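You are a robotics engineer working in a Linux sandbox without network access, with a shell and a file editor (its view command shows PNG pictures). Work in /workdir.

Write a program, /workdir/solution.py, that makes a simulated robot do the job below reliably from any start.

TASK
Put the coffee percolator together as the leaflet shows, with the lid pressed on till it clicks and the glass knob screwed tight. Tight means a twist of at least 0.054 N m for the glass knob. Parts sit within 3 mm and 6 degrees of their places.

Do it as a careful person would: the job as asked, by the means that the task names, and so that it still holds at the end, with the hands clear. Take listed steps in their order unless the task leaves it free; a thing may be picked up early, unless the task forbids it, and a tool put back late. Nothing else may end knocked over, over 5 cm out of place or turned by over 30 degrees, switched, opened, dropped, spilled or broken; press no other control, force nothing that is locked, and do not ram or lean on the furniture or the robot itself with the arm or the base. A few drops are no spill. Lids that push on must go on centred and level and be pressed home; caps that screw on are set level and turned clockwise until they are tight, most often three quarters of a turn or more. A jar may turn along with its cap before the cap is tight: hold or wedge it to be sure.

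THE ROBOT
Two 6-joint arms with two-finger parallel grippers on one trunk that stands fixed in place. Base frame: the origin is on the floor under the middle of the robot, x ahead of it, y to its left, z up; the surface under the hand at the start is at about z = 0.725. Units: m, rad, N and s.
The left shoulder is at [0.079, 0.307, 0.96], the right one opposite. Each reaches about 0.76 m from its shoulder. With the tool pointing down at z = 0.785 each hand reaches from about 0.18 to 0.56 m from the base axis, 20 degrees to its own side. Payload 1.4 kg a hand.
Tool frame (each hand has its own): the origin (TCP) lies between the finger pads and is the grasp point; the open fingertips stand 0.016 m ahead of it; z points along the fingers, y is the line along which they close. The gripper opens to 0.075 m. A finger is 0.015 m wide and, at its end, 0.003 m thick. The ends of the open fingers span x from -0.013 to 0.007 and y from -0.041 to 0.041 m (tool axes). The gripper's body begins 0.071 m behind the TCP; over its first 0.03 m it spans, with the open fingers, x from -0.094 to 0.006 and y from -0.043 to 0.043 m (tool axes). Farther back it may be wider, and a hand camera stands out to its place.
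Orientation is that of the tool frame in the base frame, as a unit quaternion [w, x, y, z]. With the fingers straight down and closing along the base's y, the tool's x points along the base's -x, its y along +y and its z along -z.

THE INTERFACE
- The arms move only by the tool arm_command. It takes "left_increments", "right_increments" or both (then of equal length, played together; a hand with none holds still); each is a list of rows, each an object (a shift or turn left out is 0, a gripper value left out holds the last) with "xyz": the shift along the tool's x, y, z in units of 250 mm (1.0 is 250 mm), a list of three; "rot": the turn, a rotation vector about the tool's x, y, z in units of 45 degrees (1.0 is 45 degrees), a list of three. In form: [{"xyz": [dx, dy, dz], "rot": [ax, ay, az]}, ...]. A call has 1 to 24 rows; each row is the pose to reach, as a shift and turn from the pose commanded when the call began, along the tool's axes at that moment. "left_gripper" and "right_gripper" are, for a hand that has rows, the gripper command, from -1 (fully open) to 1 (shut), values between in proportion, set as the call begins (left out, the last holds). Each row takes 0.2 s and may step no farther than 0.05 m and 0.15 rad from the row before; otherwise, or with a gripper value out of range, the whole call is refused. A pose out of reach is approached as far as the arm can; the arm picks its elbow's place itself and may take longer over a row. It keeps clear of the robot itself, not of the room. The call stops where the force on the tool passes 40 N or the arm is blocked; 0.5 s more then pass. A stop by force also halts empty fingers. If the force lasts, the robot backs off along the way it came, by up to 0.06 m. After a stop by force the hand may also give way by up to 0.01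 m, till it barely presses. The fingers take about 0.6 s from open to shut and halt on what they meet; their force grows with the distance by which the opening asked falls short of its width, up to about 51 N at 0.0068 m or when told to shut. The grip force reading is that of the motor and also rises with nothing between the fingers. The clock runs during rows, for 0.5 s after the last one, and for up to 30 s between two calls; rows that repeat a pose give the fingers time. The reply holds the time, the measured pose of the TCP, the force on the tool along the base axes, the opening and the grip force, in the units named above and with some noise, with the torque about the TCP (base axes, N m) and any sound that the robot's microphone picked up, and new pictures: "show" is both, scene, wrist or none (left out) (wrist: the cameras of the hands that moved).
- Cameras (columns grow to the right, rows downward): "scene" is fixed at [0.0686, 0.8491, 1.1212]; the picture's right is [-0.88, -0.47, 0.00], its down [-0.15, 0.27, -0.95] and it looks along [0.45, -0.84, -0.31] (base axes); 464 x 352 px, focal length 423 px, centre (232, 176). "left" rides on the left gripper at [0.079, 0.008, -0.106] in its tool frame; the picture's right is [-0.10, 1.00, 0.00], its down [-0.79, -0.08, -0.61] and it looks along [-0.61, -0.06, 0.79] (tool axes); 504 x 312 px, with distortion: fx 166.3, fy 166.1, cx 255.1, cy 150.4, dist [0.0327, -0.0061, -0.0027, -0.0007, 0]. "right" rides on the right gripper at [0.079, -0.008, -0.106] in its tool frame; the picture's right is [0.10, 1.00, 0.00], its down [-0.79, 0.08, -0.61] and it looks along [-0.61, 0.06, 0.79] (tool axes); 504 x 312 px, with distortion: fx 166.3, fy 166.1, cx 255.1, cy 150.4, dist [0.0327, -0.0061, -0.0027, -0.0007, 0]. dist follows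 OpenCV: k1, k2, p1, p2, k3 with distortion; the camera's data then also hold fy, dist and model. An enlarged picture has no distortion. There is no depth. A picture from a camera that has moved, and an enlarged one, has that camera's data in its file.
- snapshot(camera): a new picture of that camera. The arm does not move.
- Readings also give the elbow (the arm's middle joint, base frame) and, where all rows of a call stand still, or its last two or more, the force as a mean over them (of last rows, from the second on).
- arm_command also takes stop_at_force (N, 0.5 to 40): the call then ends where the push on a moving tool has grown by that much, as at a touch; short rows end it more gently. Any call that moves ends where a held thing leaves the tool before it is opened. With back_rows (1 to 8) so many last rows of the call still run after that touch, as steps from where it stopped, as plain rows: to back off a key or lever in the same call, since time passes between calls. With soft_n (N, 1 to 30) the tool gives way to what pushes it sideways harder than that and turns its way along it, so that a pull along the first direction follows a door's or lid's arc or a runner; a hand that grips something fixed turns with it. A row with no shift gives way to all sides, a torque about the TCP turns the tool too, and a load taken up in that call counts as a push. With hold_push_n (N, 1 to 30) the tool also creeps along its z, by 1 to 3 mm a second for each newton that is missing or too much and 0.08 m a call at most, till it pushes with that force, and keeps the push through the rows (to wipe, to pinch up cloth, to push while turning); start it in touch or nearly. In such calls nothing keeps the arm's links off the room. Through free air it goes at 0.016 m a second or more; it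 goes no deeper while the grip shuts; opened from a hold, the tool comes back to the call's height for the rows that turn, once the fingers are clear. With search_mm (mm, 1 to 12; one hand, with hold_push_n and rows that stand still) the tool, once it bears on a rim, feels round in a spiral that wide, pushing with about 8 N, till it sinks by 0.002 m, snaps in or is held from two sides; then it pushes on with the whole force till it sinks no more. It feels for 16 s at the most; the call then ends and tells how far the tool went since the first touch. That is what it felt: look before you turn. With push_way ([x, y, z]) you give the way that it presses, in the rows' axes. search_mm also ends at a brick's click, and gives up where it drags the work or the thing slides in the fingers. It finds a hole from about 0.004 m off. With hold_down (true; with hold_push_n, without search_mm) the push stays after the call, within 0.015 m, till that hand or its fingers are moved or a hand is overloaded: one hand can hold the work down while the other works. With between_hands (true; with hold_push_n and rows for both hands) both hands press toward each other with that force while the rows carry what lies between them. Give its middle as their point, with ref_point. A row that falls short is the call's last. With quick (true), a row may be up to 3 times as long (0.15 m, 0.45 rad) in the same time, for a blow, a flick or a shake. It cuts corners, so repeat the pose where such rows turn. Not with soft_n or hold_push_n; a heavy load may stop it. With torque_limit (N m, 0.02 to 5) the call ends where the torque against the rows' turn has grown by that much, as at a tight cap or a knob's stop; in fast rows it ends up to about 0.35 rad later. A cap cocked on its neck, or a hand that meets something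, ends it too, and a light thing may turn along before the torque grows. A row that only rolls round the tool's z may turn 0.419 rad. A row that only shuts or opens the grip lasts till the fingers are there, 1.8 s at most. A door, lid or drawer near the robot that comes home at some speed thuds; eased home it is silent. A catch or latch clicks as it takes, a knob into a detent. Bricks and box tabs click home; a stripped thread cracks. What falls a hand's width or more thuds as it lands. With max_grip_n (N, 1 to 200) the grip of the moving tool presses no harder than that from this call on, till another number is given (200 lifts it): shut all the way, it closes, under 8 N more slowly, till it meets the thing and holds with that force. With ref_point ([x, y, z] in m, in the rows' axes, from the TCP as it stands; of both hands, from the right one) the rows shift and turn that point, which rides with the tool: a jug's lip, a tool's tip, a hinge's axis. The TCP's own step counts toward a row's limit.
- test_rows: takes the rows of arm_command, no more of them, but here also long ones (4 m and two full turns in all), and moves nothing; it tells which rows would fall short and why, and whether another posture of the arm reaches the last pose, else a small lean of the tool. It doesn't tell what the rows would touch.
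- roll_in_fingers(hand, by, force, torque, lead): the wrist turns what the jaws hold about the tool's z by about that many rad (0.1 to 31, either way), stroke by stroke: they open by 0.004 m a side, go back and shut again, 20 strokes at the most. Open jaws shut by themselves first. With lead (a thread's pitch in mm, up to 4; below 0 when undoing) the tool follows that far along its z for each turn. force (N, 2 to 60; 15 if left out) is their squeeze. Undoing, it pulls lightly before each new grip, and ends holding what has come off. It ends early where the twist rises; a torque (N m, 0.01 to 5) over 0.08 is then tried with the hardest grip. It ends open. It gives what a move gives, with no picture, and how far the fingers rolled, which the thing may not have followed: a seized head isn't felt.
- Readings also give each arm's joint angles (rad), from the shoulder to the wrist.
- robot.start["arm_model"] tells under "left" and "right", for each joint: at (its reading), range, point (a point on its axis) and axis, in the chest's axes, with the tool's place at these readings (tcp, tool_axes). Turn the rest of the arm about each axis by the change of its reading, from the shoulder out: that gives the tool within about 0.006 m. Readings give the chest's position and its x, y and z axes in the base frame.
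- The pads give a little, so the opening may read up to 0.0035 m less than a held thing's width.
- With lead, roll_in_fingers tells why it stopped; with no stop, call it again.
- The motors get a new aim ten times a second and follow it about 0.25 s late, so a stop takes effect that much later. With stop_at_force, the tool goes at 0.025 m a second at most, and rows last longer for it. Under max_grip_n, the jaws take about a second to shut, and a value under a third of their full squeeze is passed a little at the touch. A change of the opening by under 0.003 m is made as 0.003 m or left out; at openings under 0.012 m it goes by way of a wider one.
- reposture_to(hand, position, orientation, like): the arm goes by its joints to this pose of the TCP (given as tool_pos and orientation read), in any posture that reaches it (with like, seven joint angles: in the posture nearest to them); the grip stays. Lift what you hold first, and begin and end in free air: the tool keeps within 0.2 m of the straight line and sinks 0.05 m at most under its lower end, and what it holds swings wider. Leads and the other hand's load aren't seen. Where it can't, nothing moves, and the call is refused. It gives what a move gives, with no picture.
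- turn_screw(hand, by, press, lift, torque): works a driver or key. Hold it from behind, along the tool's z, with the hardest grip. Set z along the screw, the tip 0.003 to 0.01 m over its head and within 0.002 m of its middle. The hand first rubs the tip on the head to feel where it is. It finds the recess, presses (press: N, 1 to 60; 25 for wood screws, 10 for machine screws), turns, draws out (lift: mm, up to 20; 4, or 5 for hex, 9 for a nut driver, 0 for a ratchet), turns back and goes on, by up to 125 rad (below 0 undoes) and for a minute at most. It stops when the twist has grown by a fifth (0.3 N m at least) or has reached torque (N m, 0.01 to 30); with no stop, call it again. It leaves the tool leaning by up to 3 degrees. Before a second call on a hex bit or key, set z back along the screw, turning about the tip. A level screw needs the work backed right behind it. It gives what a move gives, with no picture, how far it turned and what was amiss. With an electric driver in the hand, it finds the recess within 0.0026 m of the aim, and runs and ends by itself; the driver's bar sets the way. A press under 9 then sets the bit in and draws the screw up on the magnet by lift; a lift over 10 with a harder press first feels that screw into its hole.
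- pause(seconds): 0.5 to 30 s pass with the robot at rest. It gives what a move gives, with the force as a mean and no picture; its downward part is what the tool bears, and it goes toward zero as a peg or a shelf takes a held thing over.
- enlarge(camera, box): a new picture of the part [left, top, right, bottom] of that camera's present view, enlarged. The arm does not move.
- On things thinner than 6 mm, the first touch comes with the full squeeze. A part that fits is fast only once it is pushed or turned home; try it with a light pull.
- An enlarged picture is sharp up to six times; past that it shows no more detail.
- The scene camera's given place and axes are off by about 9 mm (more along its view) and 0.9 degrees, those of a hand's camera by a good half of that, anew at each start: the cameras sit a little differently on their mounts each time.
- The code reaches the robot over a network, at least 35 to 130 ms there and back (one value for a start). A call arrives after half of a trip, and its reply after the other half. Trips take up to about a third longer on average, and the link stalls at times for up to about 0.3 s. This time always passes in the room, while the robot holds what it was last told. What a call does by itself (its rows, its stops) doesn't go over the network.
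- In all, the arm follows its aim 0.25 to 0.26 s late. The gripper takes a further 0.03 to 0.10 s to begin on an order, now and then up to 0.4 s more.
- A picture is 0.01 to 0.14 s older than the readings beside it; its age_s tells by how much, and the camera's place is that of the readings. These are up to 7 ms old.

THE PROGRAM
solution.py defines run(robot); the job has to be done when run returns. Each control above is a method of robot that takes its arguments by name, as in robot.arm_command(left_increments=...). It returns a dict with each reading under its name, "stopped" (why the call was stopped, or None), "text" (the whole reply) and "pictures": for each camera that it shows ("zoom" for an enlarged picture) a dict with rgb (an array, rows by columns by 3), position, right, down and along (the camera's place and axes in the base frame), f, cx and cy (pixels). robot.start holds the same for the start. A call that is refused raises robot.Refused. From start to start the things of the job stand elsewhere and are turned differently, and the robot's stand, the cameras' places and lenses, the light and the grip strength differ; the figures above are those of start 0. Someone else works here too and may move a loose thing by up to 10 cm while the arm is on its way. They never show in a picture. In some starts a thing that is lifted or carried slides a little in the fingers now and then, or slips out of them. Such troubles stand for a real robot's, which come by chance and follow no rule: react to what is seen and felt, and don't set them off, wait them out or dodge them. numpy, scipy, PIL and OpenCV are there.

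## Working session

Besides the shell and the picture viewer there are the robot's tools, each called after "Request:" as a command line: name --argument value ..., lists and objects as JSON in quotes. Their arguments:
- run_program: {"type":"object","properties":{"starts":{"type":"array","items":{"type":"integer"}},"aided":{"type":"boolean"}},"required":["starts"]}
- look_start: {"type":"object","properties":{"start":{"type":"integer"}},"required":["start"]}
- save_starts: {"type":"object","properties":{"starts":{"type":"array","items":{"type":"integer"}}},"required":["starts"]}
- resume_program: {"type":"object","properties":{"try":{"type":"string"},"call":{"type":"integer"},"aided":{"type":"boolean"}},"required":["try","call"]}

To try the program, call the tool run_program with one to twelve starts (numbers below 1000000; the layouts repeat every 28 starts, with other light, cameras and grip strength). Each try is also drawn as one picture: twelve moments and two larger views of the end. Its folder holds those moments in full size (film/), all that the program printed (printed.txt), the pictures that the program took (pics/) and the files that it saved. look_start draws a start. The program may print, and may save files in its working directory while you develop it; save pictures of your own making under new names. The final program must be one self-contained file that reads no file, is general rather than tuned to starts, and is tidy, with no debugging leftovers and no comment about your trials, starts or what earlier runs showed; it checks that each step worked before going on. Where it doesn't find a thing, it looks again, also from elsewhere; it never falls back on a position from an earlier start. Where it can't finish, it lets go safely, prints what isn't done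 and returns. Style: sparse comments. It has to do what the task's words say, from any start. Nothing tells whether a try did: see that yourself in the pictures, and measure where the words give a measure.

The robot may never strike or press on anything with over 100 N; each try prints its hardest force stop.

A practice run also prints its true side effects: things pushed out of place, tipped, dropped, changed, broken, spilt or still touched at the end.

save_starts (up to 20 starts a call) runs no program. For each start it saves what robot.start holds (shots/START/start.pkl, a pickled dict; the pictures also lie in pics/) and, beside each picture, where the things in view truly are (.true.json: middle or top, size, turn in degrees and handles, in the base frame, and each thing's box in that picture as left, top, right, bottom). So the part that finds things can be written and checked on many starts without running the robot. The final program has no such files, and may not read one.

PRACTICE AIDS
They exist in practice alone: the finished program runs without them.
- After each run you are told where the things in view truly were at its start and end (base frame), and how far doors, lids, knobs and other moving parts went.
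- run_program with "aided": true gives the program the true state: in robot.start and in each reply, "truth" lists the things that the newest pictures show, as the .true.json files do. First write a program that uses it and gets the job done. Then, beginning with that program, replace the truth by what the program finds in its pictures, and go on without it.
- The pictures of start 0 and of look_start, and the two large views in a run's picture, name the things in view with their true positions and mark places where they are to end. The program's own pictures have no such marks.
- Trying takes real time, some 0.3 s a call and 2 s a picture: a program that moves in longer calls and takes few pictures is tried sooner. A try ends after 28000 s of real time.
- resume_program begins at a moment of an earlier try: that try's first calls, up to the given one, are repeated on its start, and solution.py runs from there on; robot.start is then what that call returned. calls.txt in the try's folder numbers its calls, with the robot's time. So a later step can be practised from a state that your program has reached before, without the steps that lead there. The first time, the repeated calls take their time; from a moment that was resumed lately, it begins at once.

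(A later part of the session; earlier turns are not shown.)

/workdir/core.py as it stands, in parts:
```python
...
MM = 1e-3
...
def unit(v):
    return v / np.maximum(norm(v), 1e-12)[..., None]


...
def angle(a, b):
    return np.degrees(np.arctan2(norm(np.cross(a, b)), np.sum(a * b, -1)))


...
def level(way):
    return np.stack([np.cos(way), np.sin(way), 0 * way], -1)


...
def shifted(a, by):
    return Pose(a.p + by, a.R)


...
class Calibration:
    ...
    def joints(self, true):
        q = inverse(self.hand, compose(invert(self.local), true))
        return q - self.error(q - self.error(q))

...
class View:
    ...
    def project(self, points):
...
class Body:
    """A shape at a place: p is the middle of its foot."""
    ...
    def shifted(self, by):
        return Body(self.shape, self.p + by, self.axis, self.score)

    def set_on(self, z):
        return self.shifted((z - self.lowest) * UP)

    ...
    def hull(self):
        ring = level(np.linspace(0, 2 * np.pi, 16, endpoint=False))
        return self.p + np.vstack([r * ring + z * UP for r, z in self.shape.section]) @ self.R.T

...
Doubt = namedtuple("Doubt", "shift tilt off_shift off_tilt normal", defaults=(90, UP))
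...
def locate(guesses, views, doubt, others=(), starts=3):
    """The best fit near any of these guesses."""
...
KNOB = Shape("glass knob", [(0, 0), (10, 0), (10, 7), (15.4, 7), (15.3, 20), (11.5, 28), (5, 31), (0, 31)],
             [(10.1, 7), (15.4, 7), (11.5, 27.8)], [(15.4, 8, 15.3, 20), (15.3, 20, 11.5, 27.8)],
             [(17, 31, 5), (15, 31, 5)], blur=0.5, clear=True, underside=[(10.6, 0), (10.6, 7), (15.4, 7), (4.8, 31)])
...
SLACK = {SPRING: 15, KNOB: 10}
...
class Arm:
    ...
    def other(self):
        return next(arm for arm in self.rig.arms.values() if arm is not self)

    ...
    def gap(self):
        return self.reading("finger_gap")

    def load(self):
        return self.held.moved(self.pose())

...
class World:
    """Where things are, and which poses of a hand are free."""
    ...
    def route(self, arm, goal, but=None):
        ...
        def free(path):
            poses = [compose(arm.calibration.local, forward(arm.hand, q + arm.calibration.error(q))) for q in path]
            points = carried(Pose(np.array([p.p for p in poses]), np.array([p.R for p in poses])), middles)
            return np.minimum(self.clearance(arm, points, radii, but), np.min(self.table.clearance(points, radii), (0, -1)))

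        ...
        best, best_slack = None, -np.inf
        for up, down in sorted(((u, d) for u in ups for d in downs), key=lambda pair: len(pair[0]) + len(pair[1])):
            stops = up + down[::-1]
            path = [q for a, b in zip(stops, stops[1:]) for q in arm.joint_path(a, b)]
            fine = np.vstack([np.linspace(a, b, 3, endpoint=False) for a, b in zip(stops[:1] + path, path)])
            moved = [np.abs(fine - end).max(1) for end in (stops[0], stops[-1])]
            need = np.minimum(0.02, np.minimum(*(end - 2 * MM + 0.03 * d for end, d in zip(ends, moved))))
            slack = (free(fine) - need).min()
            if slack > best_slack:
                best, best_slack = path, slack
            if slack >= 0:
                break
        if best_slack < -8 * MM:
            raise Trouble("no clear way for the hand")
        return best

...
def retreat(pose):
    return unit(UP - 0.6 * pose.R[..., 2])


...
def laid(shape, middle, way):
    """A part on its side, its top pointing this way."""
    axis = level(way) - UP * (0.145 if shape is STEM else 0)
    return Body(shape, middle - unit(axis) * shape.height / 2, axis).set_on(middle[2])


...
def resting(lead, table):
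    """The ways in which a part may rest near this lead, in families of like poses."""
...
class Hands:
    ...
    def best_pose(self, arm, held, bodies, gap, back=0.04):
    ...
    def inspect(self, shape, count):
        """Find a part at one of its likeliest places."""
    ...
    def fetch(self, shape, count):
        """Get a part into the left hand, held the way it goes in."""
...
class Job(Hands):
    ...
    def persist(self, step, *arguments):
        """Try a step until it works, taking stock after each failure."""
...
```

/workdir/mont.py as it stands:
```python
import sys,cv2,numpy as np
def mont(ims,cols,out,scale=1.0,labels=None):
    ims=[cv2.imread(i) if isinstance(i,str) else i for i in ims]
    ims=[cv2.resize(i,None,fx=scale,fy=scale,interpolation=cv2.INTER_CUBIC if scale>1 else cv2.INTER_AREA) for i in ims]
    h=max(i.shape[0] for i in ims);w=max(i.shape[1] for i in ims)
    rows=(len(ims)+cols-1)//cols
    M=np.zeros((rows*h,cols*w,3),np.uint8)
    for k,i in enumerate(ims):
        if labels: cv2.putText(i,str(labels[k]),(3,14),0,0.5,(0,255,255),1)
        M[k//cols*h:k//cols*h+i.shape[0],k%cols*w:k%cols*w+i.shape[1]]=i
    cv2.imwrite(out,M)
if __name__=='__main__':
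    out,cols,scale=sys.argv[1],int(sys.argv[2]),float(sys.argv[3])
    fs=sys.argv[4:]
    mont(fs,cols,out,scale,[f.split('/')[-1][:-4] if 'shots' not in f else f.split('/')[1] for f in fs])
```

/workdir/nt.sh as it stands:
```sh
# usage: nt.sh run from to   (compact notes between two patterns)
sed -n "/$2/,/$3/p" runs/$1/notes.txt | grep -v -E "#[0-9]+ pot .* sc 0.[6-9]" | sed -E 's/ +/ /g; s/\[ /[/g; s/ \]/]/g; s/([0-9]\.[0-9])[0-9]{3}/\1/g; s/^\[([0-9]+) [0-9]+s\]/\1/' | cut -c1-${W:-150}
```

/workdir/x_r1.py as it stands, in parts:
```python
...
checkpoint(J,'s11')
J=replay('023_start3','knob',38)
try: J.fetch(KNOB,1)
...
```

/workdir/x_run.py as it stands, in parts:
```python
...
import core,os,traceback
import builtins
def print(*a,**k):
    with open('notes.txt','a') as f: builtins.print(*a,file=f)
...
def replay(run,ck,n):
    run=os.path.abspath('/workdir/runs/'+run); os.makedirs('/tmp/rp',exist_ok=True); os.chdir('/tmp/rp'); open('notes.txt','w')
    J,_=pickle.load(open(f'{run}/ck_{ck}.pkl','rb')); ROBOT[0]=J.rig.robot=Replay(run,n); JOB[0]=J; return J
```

```bash
cd /workdir && export OMP_NUM_THREADS=1 && cat > x_r2.py <<'E'
from x_run import *
P=builtins.print
J,_=pickle.load(open('/tmp/rp/ck_k3.pkl','rb')); JOB[0]=J
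a=J.right; W=J.world
place=laid(KNOB,np.array([.352,-.016,.725]),np.radians(30))
shape=KNOB
leaning = [Body(shape, place.p, place.axis + np.tan(np.radians(tilt)) * place.R @ level(way)).set_on(place.lowest)
                   for tilt in range(5, SLACK.get(shape, 0) + 6, 5) for way in np.arange(12) * np.pi / 6]
pose=J.best_pose(a,a.held,[place]+leaning,a.gap()+.009); P(pose, a.calibration.joints(pose).round(2))
goal=shifted(pose, 0.04 * retreat(pose))
P(a.calibration.joints(goal).round(2), a.other.pose().p)
import inspect,textwrap
src=textwrap.dedent(inspect.getsource(World.route)).replace("        if slack > best_slack:","        builtins.print(len(up),len(down),round(slack*1000,1),np.argmin(free(fine)-need),len(fine),ends)\n        if slack > best_slack:")
ns=dict(vars(core)); ns['builtins']=builtins; exec(src,ns)
try: ns['route'](W,a,goal)
except Trouble as e: P(e)
E
timeout 300 python3 x_r2.py
```

```text
Pose(p=array([ 0.3452, -0.0186,  0.7492]), R=array([[-0.5654, -0.5722,  0.594 ],
       [-0.3949,  0.8201,  0.4142],
       [-0.7241, -0.0003, -0.6897]])) [ 0.84  0.57  2.41 -0.71  1.43  0.16]
[ 0.85  0.38  2.45 -0.57  1.42  0.16] [0.2922 0.351  0.9791]
1 1 -31.4 32 54 [0.0296 0.0077]
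1 2 -31.1 32 60 [0.0296 0.0077]
2 1 -31.4 38 60 [0.0296 0.0077]
1 3 -23.2 44 66 [0.0296 0.0077]
2 2 -31.3 40 66 [0.0296 0.0077]
3 1 -30.4 44 66 [0.0296 0.0077]
1 4 -8.5 59 72 [0.0296 0.0077]
2 3 -21.6 52 72 [0.0296 0.0077]
3 2 -29.8 49 72 [0.0296 0.0077]
4 1 -27.4 52 72 [0.0296 0.0077]
1 5 -8.5 65 78 [0.0296 0.0077]
2 4 -8.5 65 78 [0.0296 0.0077]
3 3 -19.8 60 78 [0.0296 0.0077]
4 2 -27.0 57 78 [0.0296 0.0077]
5 1 -22.8 59 78 [0.0296 0.0077]
1 6 -8.5 74 87 [0.0296 0.0077]
2 5 -8.5 71 84 [0.0296 0.0077]
3 4 -8.5 71 84 [0.0296 0.0077]
4 3 -17.8 67 84 [0.0296 0.0077]
5 2 -22.9 65 84 [0.0296 0.0077]
2 6 -8.5 80 93 [0.0296 0.0077]
3 5 -8.5 77 90 [0.0296 0.0077]
4 4 -8.5 77 90 [0.0296 0.0077]
5 3 -15.8 74 90 [0.0296 0.0077]
3 6 -8.5 86 99 [0.0296 0.0077]
4 5 -8.5 83 96 [0.0296 0.0077]
5 4 -8.5 83 96 [0.0296 0.0077]
4 6 -8.5 92 105 [0.0296 0.0077]
5 5 -8.5 89 102 [0.0296 0.0077]
5 6 -8.5 98 111 [0.0296 0.0077]
no clear way for the hand
```

```bash
cd /workdir && W=170 ./nt.sh 023_start0 "===== knob" "XXXX" | head -60; ls runs/023_start0/ov
```

```text
38 ===== knob
42 #2 examine right knob sc 0.56 d [-4.3 3.8 11.9] da 7.6 tilt 7.6 [0.56 0.49 0.38]
45 #3 examine right knob sc 0.52 d [-3.7 3.7 -1.2] da 179.3 tilt 179.3 [0.33 0.52 0.39]
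45 offset [-2. 2. 0.] -48.303
45 plan right 0 -130 (array([0.512, -0.047, 0.74]), array([0., 1., 0.]))
49 #4 sight right knob sc 0.62 d [1.4 1.1 -1.] da 0.9 tilt 179.1
51 #5 sight right knob sc 0.74 d [-0. 3.3 -1.1] da 0.5 tilt 179.5
54 gripped 30.2 [0.0 0.043 0.0]
56 #6 held right knob sc 0.50 d [0.3 0.2 -0.8] da 0.1 tilt 179.8
59 #7 held right knob sc 0.58 d [0.2 -0.7 -4.4] da 0.8 tilt 99.6
61 press 2 None [0.514 -0.034 0.7] [-6.1, -1.4, 5.2] None
61 put down [1.6 2.3 2.1]
66 #8 examine right knob sc 0.38 d [3.7 -3.4 0.5] da 86.0 tilt 91.2 [0.32 0.36 0.38]
69 #9 examine right knob sc 0.41 d [6. -2.2 -1.7] da 11.4 tilt 89.4 [0.31 0.34 0.41]
69 TROUBLE the glass knob is not where it was seen
99 #10 stock pot [0.373 0.042] basket [0.384 0.21] lid [0.506 -0.18] disc [0.306 -0.242] plate [0.444 0.4] stem [0.521 0.235] knob [0.352 -0.18] spring [0.688 -0.08]
103 #11 examine right knob sc 0.23 d [3.9 12.4 -0.1] da 90.0 tilt 90.0 [0.16 0.23 0.23]
106 #12 examine right knob sc 0.27 d [4.3 11.6 -0.4] da 88.5 tilt 88.5 [0.23 0.21 0.27]
109 #13 examine right knob sc 0.39 d [-7.3 1.7 -1.2] da 9.2 tilt 9.2 [0.39 0.38 0.37]
112 #14 examine right knob sc 0.48 d [-7.6 2.6 -1.3] da 89.2 tilt 89.2 [0.34 0.33 0.48]
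112 offset [0. 0. 0.] -66.0
112 plan left 0 50 (array([0.352, -0.128, 0.733]), array([0., 0., 1.]))
118 #15 sight left knob sc 0.62 d [12. -6.4 -1.7] da 3.1 tilt 90.5
122 #16 sight left knob sc 0.63 d [0.4 -0.1 -2.6] da 0.8 tilt 91.0
126 gripped 30.2 [-0.1 -0.6 0.0]
128 #17 held left knob sc 0.57 d [-0.2 -0.2 -0.9] da 0.1 tilt 90.9
131 #18 held left knob sc 0.79 d [3.8 1. -0.2] da 0.9 tilt 1.1
133 press 2 None [0.3 -0.1 0.7] [-0.3, 1.6, 1.1] None
133 put down [2.2 -4.4 -6.8]
140 #19 examine right knob sc 0.64 d [14.5 -0.4 1.6] da 0.4 tilt 0.4 [0.64 0.35 0.53]
143 #20 examine right knob sc 0.68 d [14.6 -2.4 1.3] da 0.9 tilt 0.9 [0.68 0.41 0.38]
143 offset [-4. 0. 0.] 46.004
143 plan left 0 20 None
148 #21 sight left knob sc 0.77 d [4.2 4.2 -3.4] da 1.6 tilt 1.6
150 #22 sight left knob sc 0.81 d [3.6 0.1 -4.1] da 1.6 tilt 1.6
152 gripped 30.2 [-0.2 -0.6 -1.1]
154 #23 held left knob sc 0.77 d [5. -0.2 -4.7] da 1.6 tilt 1.8
 TRUTH knob [-14. -180.] [42. 74.] tilt 0 yaw 69.0 pot [0.386, 0.041, 0.792] -59.0 0
001_stock.jpg
002a_examine.jpg
003a_examine.jpg
004a_sight.jpg
005a_sight.jpg
006a_held.jpg
007a_held.jpg
008a_examine.jpg
009a_examine.jpg
010_stock.jpg
011a_examine.jpg
012a_examine.jpg
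013a_examine.jpg
014a_examine.jpg
015a_sight.jpg
016a_sight.jpg
017a_held.jpg
018a_held.jpg
019a_examine.jpg
020a_examine.jpg
021a_sight.jpg
022a_sight.jpg
023a_held.jpg
```

```bash
cd /workdir && o=runs/023_start0/ov; python3 mont.py /tmp/m.png 4 0.8 $o/002a* $o/003a* $o/005a* $o/006a* $o/007a* $o/008a* $o/009a* $o/016a* $o/018a* $o/020a* $o/022a* $o/023a*
```

```text
(no output)
```

View /tmp/m.png

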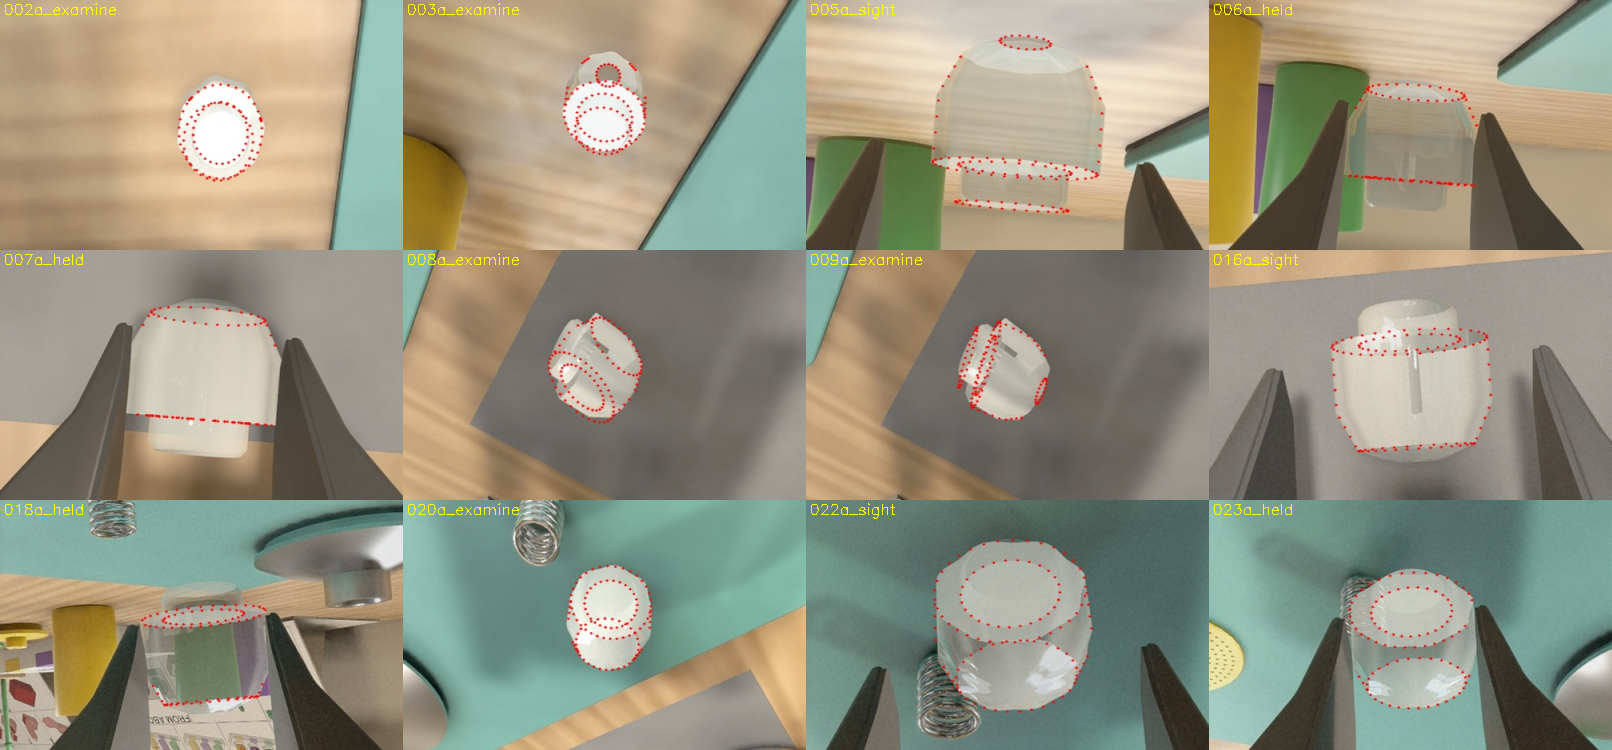

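View /workdir/runs/023_start0/ov/010_stock.jpg

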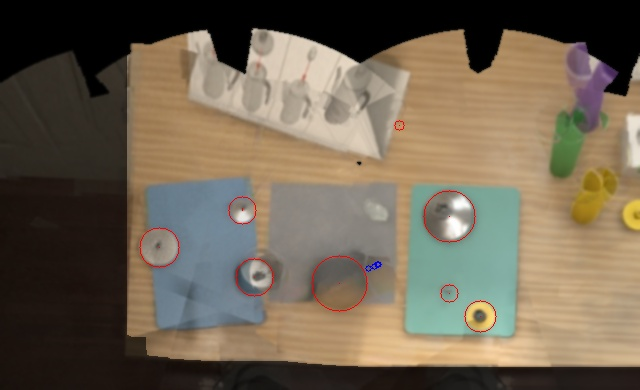

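```bash
cd /workdir && export OMP_NUM_THREADS=1 && cat > x_r3.py <<'E'
from x_run import *
import copy as cp
P=builtins.print
out=[]
old=core.note
def note(*w):
    if len(w)>=5 and isinstance(w[3],Body) and w[3].shape is KNOB:
        vs=w[2] if isinstance(w[2],list) else [w[2]]
        vs=[cp.copy(v) for v in vs]
        for v in vs: v.smoothed={}; v.calibration=None
        out.append((w[0],vs,w[3],w[4]))
core.note=note
for run in ('023_start0','023_start3'):
    J=replay(run,'knob',38)
    try: J.persist(lambda attempt: J.fetch(KNOB,1+attempt))
    except Exception as e: P(repr(e))
    P(len(out))
pickle.dump(out,open('/tmp/knobs.pkl','wb'))
E
timeout 500 python3 x_r3.py; grep -h "examine.*knob" runs/0{19,2}*/notes.txt | sed -E 's/ +/ /g' | cut -c1-140
```

```text
21
Trouble('there is no place for the glass knob')
31
[502 1059s] #219 examine right knob sc 0.65 d [10.6 -0.7 2.1] da 0.7 tilt 0.7 [0.65 0.39 0.37]
[505 1064s] #220 examine right knob sc 0.72 d [10.4 -2.4 2.6] da 0.4 tilt 0.4 [0.72 0.37 0.37]
[537 914s] #191 examine right knob sc 0.45 d [14. 17.2 1.6] da 1.1 tilt 1.1 [0.45 0.3 0.34]
[540 918s] #192 examine right knob sc 0.49 d [14.4 17. -0.4] da 0.6 tilt 0.6 [0.49 0.29 0.35]
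[587 996s] #196 examine left knob sc 0.29 d [ -7.3 -25.4 -1.5] da 87.9 tilt 87.9 [0.17 0.12 0.29]
[590 1004s] #197 examine left knob sc 0.49 d [-27.3 -37.5 -0.7] da 90.0 tilt 90.0 [0.22 0.22 0.49]
[406 715s] #152 examine right knob sc 0.58 d [12.6 10.7 3.1] da 0.1 tilt 0.1 [0.58 0.34 0.37]
[409 719s] #153 examine right knob sc 0.64 d [13.3 8.7 3. ] da 0.3 tilt 0.3 [0.64 0.33 0.38]
[429 745s] #158 examine right knob sc 0.56 d [-0.7 1.5 2.3] da 0.2 tilt 0.2 [0.56 0.36 0.39]
[432 750s] #159 examine right knob sc 0.53 d [0.6 1.2 2.5] da 0.9 tilt 0.9 [0.53 0.37 0.35]
[42 201s] #2 examine right knob sc 0.56 d [-4.3 3.8 11.9] da 7.6 tilt 7.6 [0.56 0.49 0.38]
[45 212s] #3 examine right knob sc 0.52 d [-3.7 3.7 -1.2] da 179.3 tilt 179.3 [0.33 0.52 0.39]
[66 308s] #8 examine right knob sc 0.38 d [ 3.7 -3.4 0.5] da 86.0 tilt 91.2 [0.32 0.36 0.38]
[69 316s] #9 examine right knob sc 0.41 d [ 6. -2.2 -1.7] da 11.4 tilt 89.4 [0.31 0.34 0.41]
[103 451s] #11 examine right knob sc 0.23 d [ 3.9 12.4 -0.1] da 90.0 tilt 90.0 [0.16 0.23 0.23]
[106 462s] #12 examine right knob sc 0.27 d [ 4.3 11.6 -0.4] da 88.5 tilt 88.5 [0.23 0.21 0.27]
[109 473s] #13 examine right knob sc 0.39 d [-7.3 1.7 -1.2] da 9.2 tilt 9.2 [0.39 0.38 0.37]
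[112 480s] #14 examine right knob sc 0.48 d [-7.6 2.6 -1.3] da 89.2 tilt 89.2 [0.34 0.33 0.48]
[140 573s] #19 examine right knob sc 0.64 d [14.5 -0.4 1.6] da 0.4 tilt 0.4 [0.64 0.35 0.53]
[143 585s] #20 examine right knob sc 0.68 d [14.6 -2.4 1.3] da 0.9 tilt 0.9 [0.68 0.41 0.38]
[43 189s] #2 examine left knob sc 0.59 d [ 8. 7.8 -3.7] da 177.4 tilt 177.4 [0.53 0.59 0.3 ]
[46 198s] #3 examine left knob sc 0.61 d [ 8.5 6.9 -3.4] da 179.1 tilt 179.1 [0.44 0.61 0.42]
```

```bash
cd /workdir && export OMP_NUM_THREADS=1 && cat > x_r4.py <<'E'
from x_run import *
P=builtins.print
D=pickle.load(open('/tmp/knobs.pkl','rb'))
for i,(tag,vs,b,g) in enumerate(D):
    v=vs[0]; P(i,tag,'%.2f'%b.score,'tilt %.0f'%b.tilt,'view %.0f'%angle(v.p-b.middle,b.axis))
    uv=v.project(b.hull()); lo=np.maximum(uv.min(0)-25,0).astype(int); hi=(uv.max(0)+25).astype(int)
    cv2.imwrite(f'/tmp/k{i:02d}.png',cv2.resize(v.rgb[lo[1]:hi[1],lo[0]:hi[0],::-1],(320,320),interpolation=cv2.INTER_CUBIC))
E
timeout 100 python3 x_r4.py; python3 mont.py /tmp/m.png 5 1 /tmp/k0[0-9].png /tmp/k1[0-9].png
```

```text
0 examine 0.56 tilt 8 view 8
1 examine 0.50 tilt 179 view 141
2 sight 0.62 tilt 179 view 107
3 sight 0.74 tilt 180 view 99
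4 held 0.50 tilt 180 view 94
5 held 0.58 tilt 100 view 93
6 examine 0.38 tilt 91 view 62
7 examine 0.39 tilt 89 view 100
8 examine 0.23 tilt 90 view 93
9 examine 0.25 tilt 88 view 93
10 examine 0.39 tilt 9 view 33
11 examine 0.42 tilt 89 view 109
12 sight 0.62 tilt 91 view 80
13 sight 0.63 tilt 91 view 84
14 held 0.57 tilt 91 view 85
15 held 0.79 tilt 1 view 84
16 examine 0.64 tilt 0 view 20
17 examine 0.66 tilt 1 view 40
18 sight 0.77 tilt 2 view 45
19 sight 0.81 tilt 2 view 51
20 held 0.77 tilt 2 view 56
21 examine 0.59 tilt 177 view 171
22 examine 0.60 tilt 179 view 155
23 sight 0.47 tilt 178 view 175
24 sight 0.57 tilt 178 view 178
25 held 0.52 tilt 180 view 177
26 held 0.51 tilt 179 view 176
27 held 0.52 tilt 179 view 176
28 held 0.54 tilt 179 view 176
29 held 0.53 tilt 179 view 176
30 held 0.55 tilt 179 view 176
```

View /tmp/m.png

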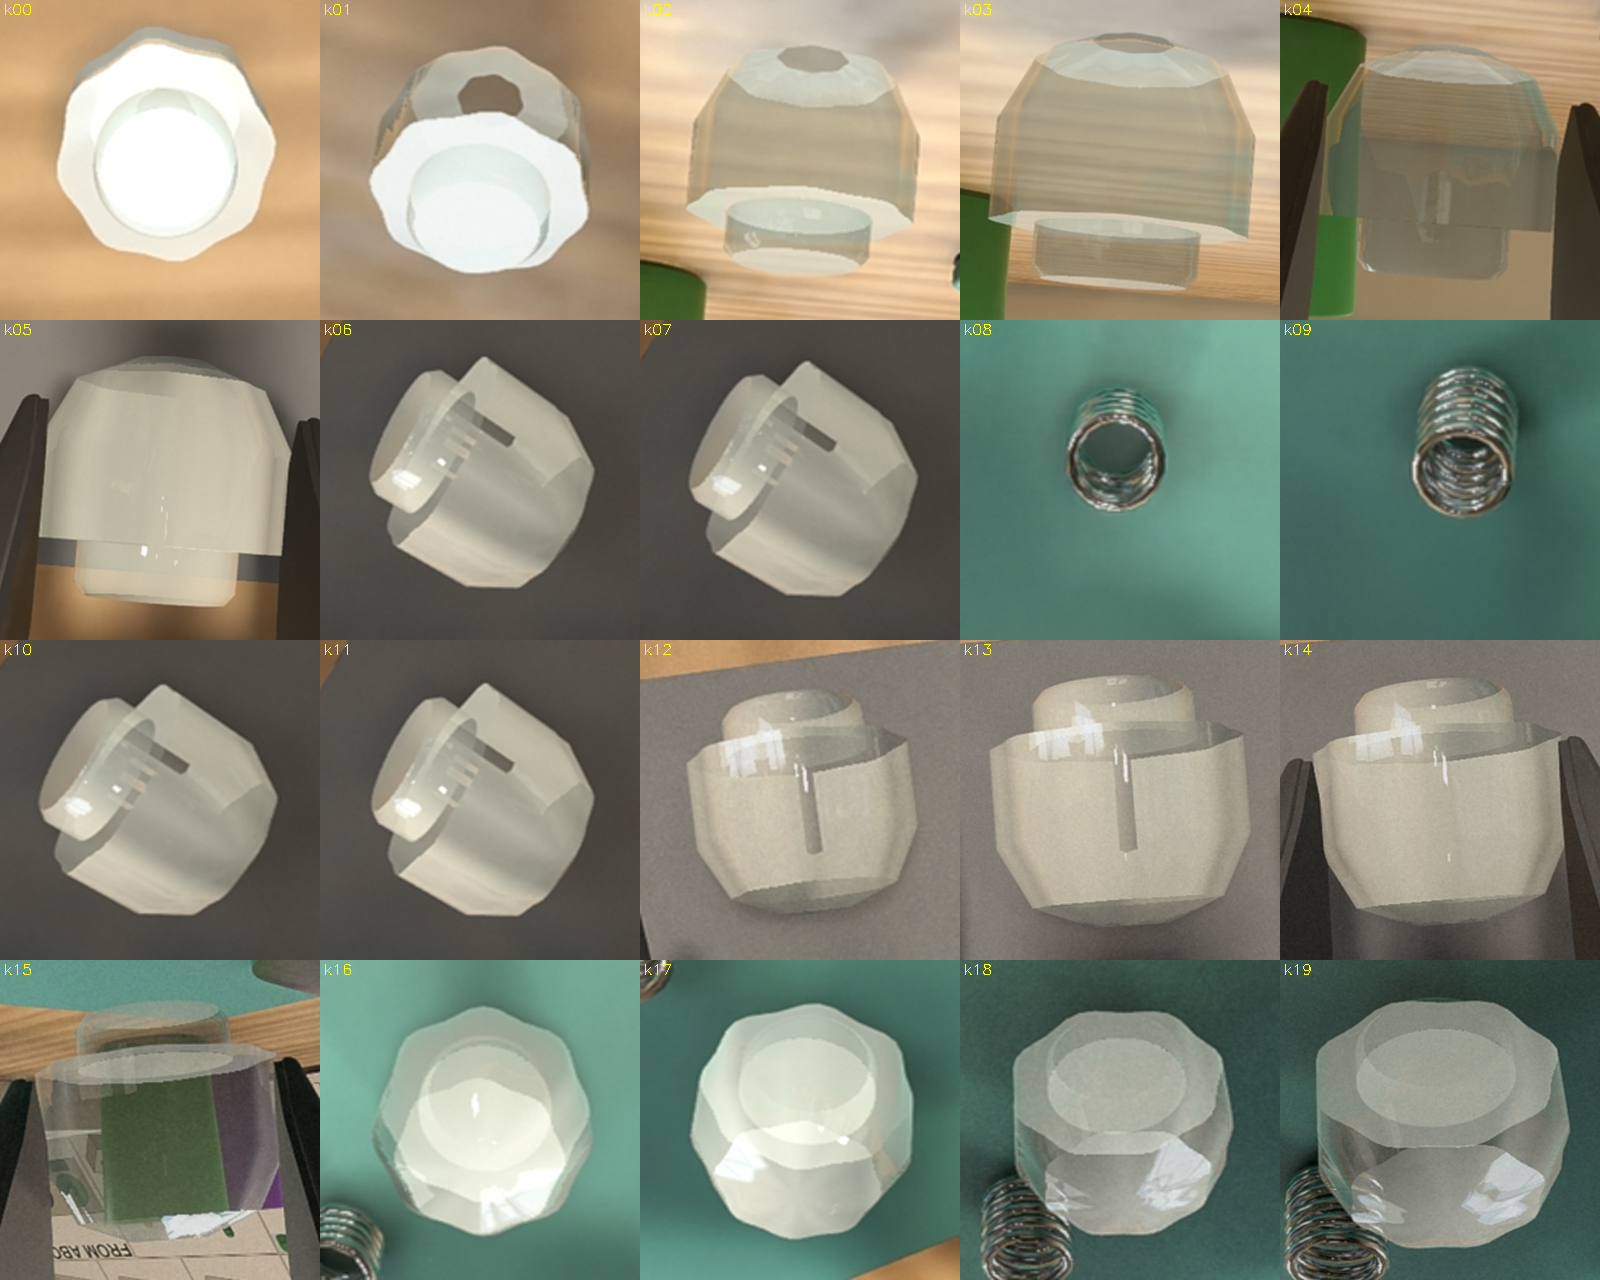

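```bash
cd /workdir && export OMP_NUM_THREADS=1 && cat > x_r5.py <<'E'
from x_run import *
P=builtins.print
D=pickle.load(open('/tmp/knobs.pkl','rb'))
class T:
    def height(s,p): return s.z
base=(KNOB.circles,KNOB.underside,KNOB.walls,True)
W4=[(10.5,1,10.5,6.5),(15.4,8,15.3,20),(15.3,20,11.5,27.8)]
def setv(c,u,w,clear): KNOB.circles,KNOB.underside,KNOB.walls,KNOB.clear=c,u,w,clear
A=lambda v:MM*np.array(v,float)
var={'base':base,
 'foot':(KNOB.circles,KNOB.underside,A(W4),True),
 'opaque':(A([(10.3,.3),(15.4,7),(11.5,27.8),(4.8,31)]),)*2+(A(W4+[(11.5,27.8,4.8,31)]),False),
 'opaque2':(A([(10.3,.3),(15.4,7),(4.8,31)]),)*2+(A(W4+[(11.5,27.8,4.8,31)]),False),
 'clear4':(A([(10.3,.3),(15.4,7),(11.5,27.8)]),)*2+(A(W4+[(11.5,27.8,4.8,31)]),True)}
for name,v in var.items():
    setv(*v); P(name)
    for i in (6,7,11,8,9,0,1,16,17,21):
        tag,vs,b,g=D[i]; t=T(); t.z=.725 if i not in (8,9,16,17) else .733
        lead=b.shifted(np.array([.004,-.003,0]))
        fits=[locate(f,vs,Doubt(0.008,7,4*MM,2)) for f in resting(lead,t)]
        P('  ',i,np.round([f.score for f in fits],2),'way %.0f'%np.degrees(np.arctan2(*fits[2].axis[1::-1])),(fits[2].middle*1000).round())
    s=''
    for i in (2,3,4,5,12,13,14,15):
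        tag,vs,b,g=D[i]
        f=locate([g],vs,Doubt(4*MM,5,4*MM,3)); s+=' %d: %.2f dep %.1f da %.1f|'%(i,f.score,(f.middle-g.middle)@unit(g.middle-vs[0].p)*1000,angle(f.axis,g.axis))
    P(s)
E
timeout 550 python3 x_r5.py
```

```text
base
   6 [0.34 0.33 0.42] way 101 [515. -36. 738.]
   7 [0.31 0.36 0.41] way 101 [516. -37. 739.]
   11 [0.35 0.34 0.49] way 86 [510. -37. 739.]
   8 [0.18 0.2  0.23] way 86 [ 367. -177.  748.]
   9 [0.24 0.23 0.27] way -41 [ 364. -177.  748.]
   0 [0.51 0.48 0.38] way -65 [ 439. -366.  741.]
   1 [0.33 0.52 0.38] way -180 [ 438. -367.  739.]
   16 [0.64 0.35 0.42] way 22 [ 357. -139.  754.]
   17 [0.68 0.41 0.38] way -137 [ 357. -143.  752.]
   21 [0.43 0.59 0.32] way 17 [240. -14. 740.]
 2: 0.62 dep 1.9 da 1.0| 3: 0.73 dep 3.1 da 0.5| 4: 0.55 dep 3.5 da 0.0| 5: 0.58 dep 4.3 da 0.7| 12: 0.18 dep -1.2 da 3.6| 13: 0.63 dep 2.8 da 0.7| 14: 0.63 dep 3.8 da 0.1| 15: 0.79 dep 3.9 da 0.9|
foot
   6 [0.33 0.34 0.58] way 91 [513. -37. 739.]
   7 [0.3  0.33 0.57] way 90 [514. -38. 739.]
   11 [0.32 0.33 0.57] way 91 [509. -38. 740.]
   8 [0.19 0.22 0.24] way 5 [ 368. -173.  747.]
   9 [0.24 0.26 0.27] way -3 [ 369. -183.  747.]
   0 [0.53 0.48 0.37] way -64 [ 439. -366.  741.]
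   1 [0.32 0.52 0.42] way -174 [ 438. -367.  739.]
   16 [0.63 0.36 0.4 ] way 21 [ 357. -139.  754.]
   17 [0.66 0.41 0.36] way -138 [ 357. -143.  752.]
   21 [0.43 0.6  0.3 ] way 17 [240. -14. 740.]
 2: 0.62 dep 2.1 da 1.0| 3: 0.72 dep 3.3 da 0.6| 4: 0.55 dep 3.8 da 0.2| 5: 0.58 dep 4.7 da 0.7| 12: 0.18 dep -0.8 da 3.8| 13: 0.62 dep 3.0 da 0.7| 14: 0.62 dep 4.1 da 0.2| 15: 0.76 dep 4.1 da 0.9|
opaque
   6 [0.37 0.41 0.69] way 91 [513. -37. 741.]
   7 [0.36 0.4  0.69] way 91 [513. -39. 741.]
   11 [0.36 0.43 0.67] way 88 [509. -38. 740.]
   8 [0.28 0.16 0.16] way 102 [ 355. -186.  747.]
   9 [0.31 0.23 0.31] way 82 [ 353. -170.  746.]
   0 [0.32 0.65 0.46] way 119 [ 440. -366.  736.]
   1 [0.45 0.62 0.45] way -142 [ 438. -366.  738.]
   16 [0.57 0.47 0.45] way 21 [ 360. -141.  747.]
   17 [0.59 0.55 0.45] way 44 [ 360. -140.  748.]
   21 [0.35 0.7  0.41] way 141 [247. -13. 736.]
 2: 0.60 dep -0.4 da 0.4| 3: 0.70 dep 0.7 da 0.2| 4: 0.51 dep 4.1 da 1.1| 5: 0.72 dep 4.7 da 0.5| 12: 0.26 dep 0.5 da 0.8| 13: 0.68 dep 4.2 da 0.7| 14: 0.68 dep 5.0 da 0.7| 15: 0.70 dep 4.4 da 1.0|
opaque2
   6 [0.43 0.41 0.58] way -81 [514. -38. 739.]
   7 [0.45 0.4  0.57] way -81 [515. -39. 739.]
   11 [0.45 0.43 0.6 ] way -80 [510. -39. 739.]
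   8 [0.56 0.16 0.27] way -38 [ 362. -190.  748.]
   9 [0.35 0.23 0.34] way 82 [ 353. -170.  746.]
   0 [0.35 0.65 0.53] way 119 [ 440. -366.  736.]
   1 [0.57 0.62 0.52] way -146 [ 437. -367.  739.]
   16 [0.48 0.47 0.52] way 143 [ 361. -141.  741.]
   17 [0.54 0.55 0.54] way -135 [ 355. -145.  752.]
   21 [0.4  0.7  0.45] way 143 [247. -13. 735.]
 2: 0.62 dep -0.2 da 0.6| 3: 0.73 dep 0.9 da 0.4| 4: 0.52 dep 4.7 da 0.8| 5: 0.68 dep 5.0 da 0.3| 12: 0.29 dep -0.1 da 0.9| 13: 0.65 dep 4.6 da 0.8| 14: 0.65 dep 6.0 da 1.1| 15: 0.69 dep 5.2 da 1.8|
clear4
   6 [0.36 0.37 0.65] way 90 [513. -37. 741.]
   7 [0.34 0.37 0.65] way 90 [514. -39. 741.]
   11 [0.34 0.38 0.65] way 91 [509. -38. 741.]
   8 [0.17 0.15 0.2 ] way -117 [ 360. -192.  747.]
   9 [0.21 0.22 0.24] way -118 [ 358. -190.  746.]
   0 [0.38 0.45 0.36] way -63 [ 439. -366.  741.]
   1 [0.37 0.58 0.44] way -174 [ 438. -367.  739.]
   16 [0.56 0.39 0.4 ] way 136 [ 361. -141.  741.]
   17 [0.59 0.5  0.42] way -123 [ 357. -142.  750.]
   21 [0.4  0.57 0.36] way 16 [247. -14. 739.]
 2: 0.58 dep 0.5 da 0.8| 3: 0.68 dep 1.1 da 0.5| 4: 0.54 dep 4.0 da 0.2| 5: 0.62 dep 4.9 da 0.5| 12: 0.23 dep -0.2 da 1.0| 13: 0.63 dep 3.1 da 1.4| 14: 0.65 dep 4.3 da 0.5| 15: 0.71 dep 4.0 da 0.6|
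```

```bash
cd /workdir && grep -H -E "(held|sight).*knob" runs/0{19,22}*/notes.txt | sed -E 's/ +/ /g; s/runs.//; s/.notes.txt//' | cut -c1-120 | head -40; cat /tmp/p.py
```

```text
019_start7:[511 1076s] #221 sight left knob sc 0.75 d [-3.8 -0.5 -3. ] da 1.1 tilt 1.1
019_start7:[513 1078s] #222 sight left knob sc 0.76 d [-0.1 -0.8 -0.6] da 1.1 tilt 1.1
019_start7:[520 1086s] #223 held left knob sc 0.54 d [ 0.2 0.5 -0.3] da 0.4 tilt 0.2
019_start7:[527 1100s] #228 held left knob sc 0.53 d [ 1.3 0.6 -0. ] da 0.3 tilt 0.1
019_start7:[531 1105s] #231 held left knob sc 0.55 d [0.6 0.6 0.2] da 0.2 tilt 0.2
019_start7:[535 1111s] #234 held left knob sc 0.58 d [1.2 0.6 0.1] da 0.1 tilt 0.2
022_start2:[544 925s] #193 sight left knob sc 0.60 d [-5. -0.4 -3.3] da 0.9 tilt 0.9
022_start2:[546 927s] #194 sight left knob sc 0.61 d [ 3. -0. -3.7] da 1.1 tilt 1.1
022_start5:[412 723s] #154 sight right knob sc 0.50 d [-0.8 -1.8 2.1] da 0.6 tilt 0.6
022_start5:[414 725s] #155 sight right knob sc 0.52 d [-2.3 -3.8 1.4] da 0.5 tilt 0.5
022_start5:[419 731s] #156 held right knob sc 0.48 d [-2.9 -4.7 1.7] da 0.7 tilt 0.7
022_start5:[421 735s] #157 held right knob sc 0.43 d [0. 0. 0.6] da 0.1 tilt 0.4
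022_start5:[437 758s] #160 sight left knob sc 0.69 d [-4.2 -3. -2.1] da 0.7 tilt 0.7
022_start5:[439 759s] #161 sight left knob sc 0.70 d [ 1.6 -2.5 -2.2] da 0.8 tilt 0.8
022_start5:[448 767s] #162 held left knob sc 0.63 d [ 1.3 -0.4 0.5] da 0.2 tilt 0.6
022_start5:[455 781s] #167 held left knob sc 0.60 d [ 3. -0.2 -1.9] da 0.1 tilt 0.3
022_start5:[463 788s] #170 held left knob sc 0.58 d [-0. -0.3 -0. ] da 0.0 tilt 0.5
022_start5:[467 794s] #173 held left knob sc 0.52 d [-0.2 -0.4 -0.2] da 0.1 tilt 0.6
import re
def sub(f,a,b):
    s=open(f).read(); assert s.count(a)==1,(f,a,s.count(a)); open(f,'w').write(s.replace(a,b))
```

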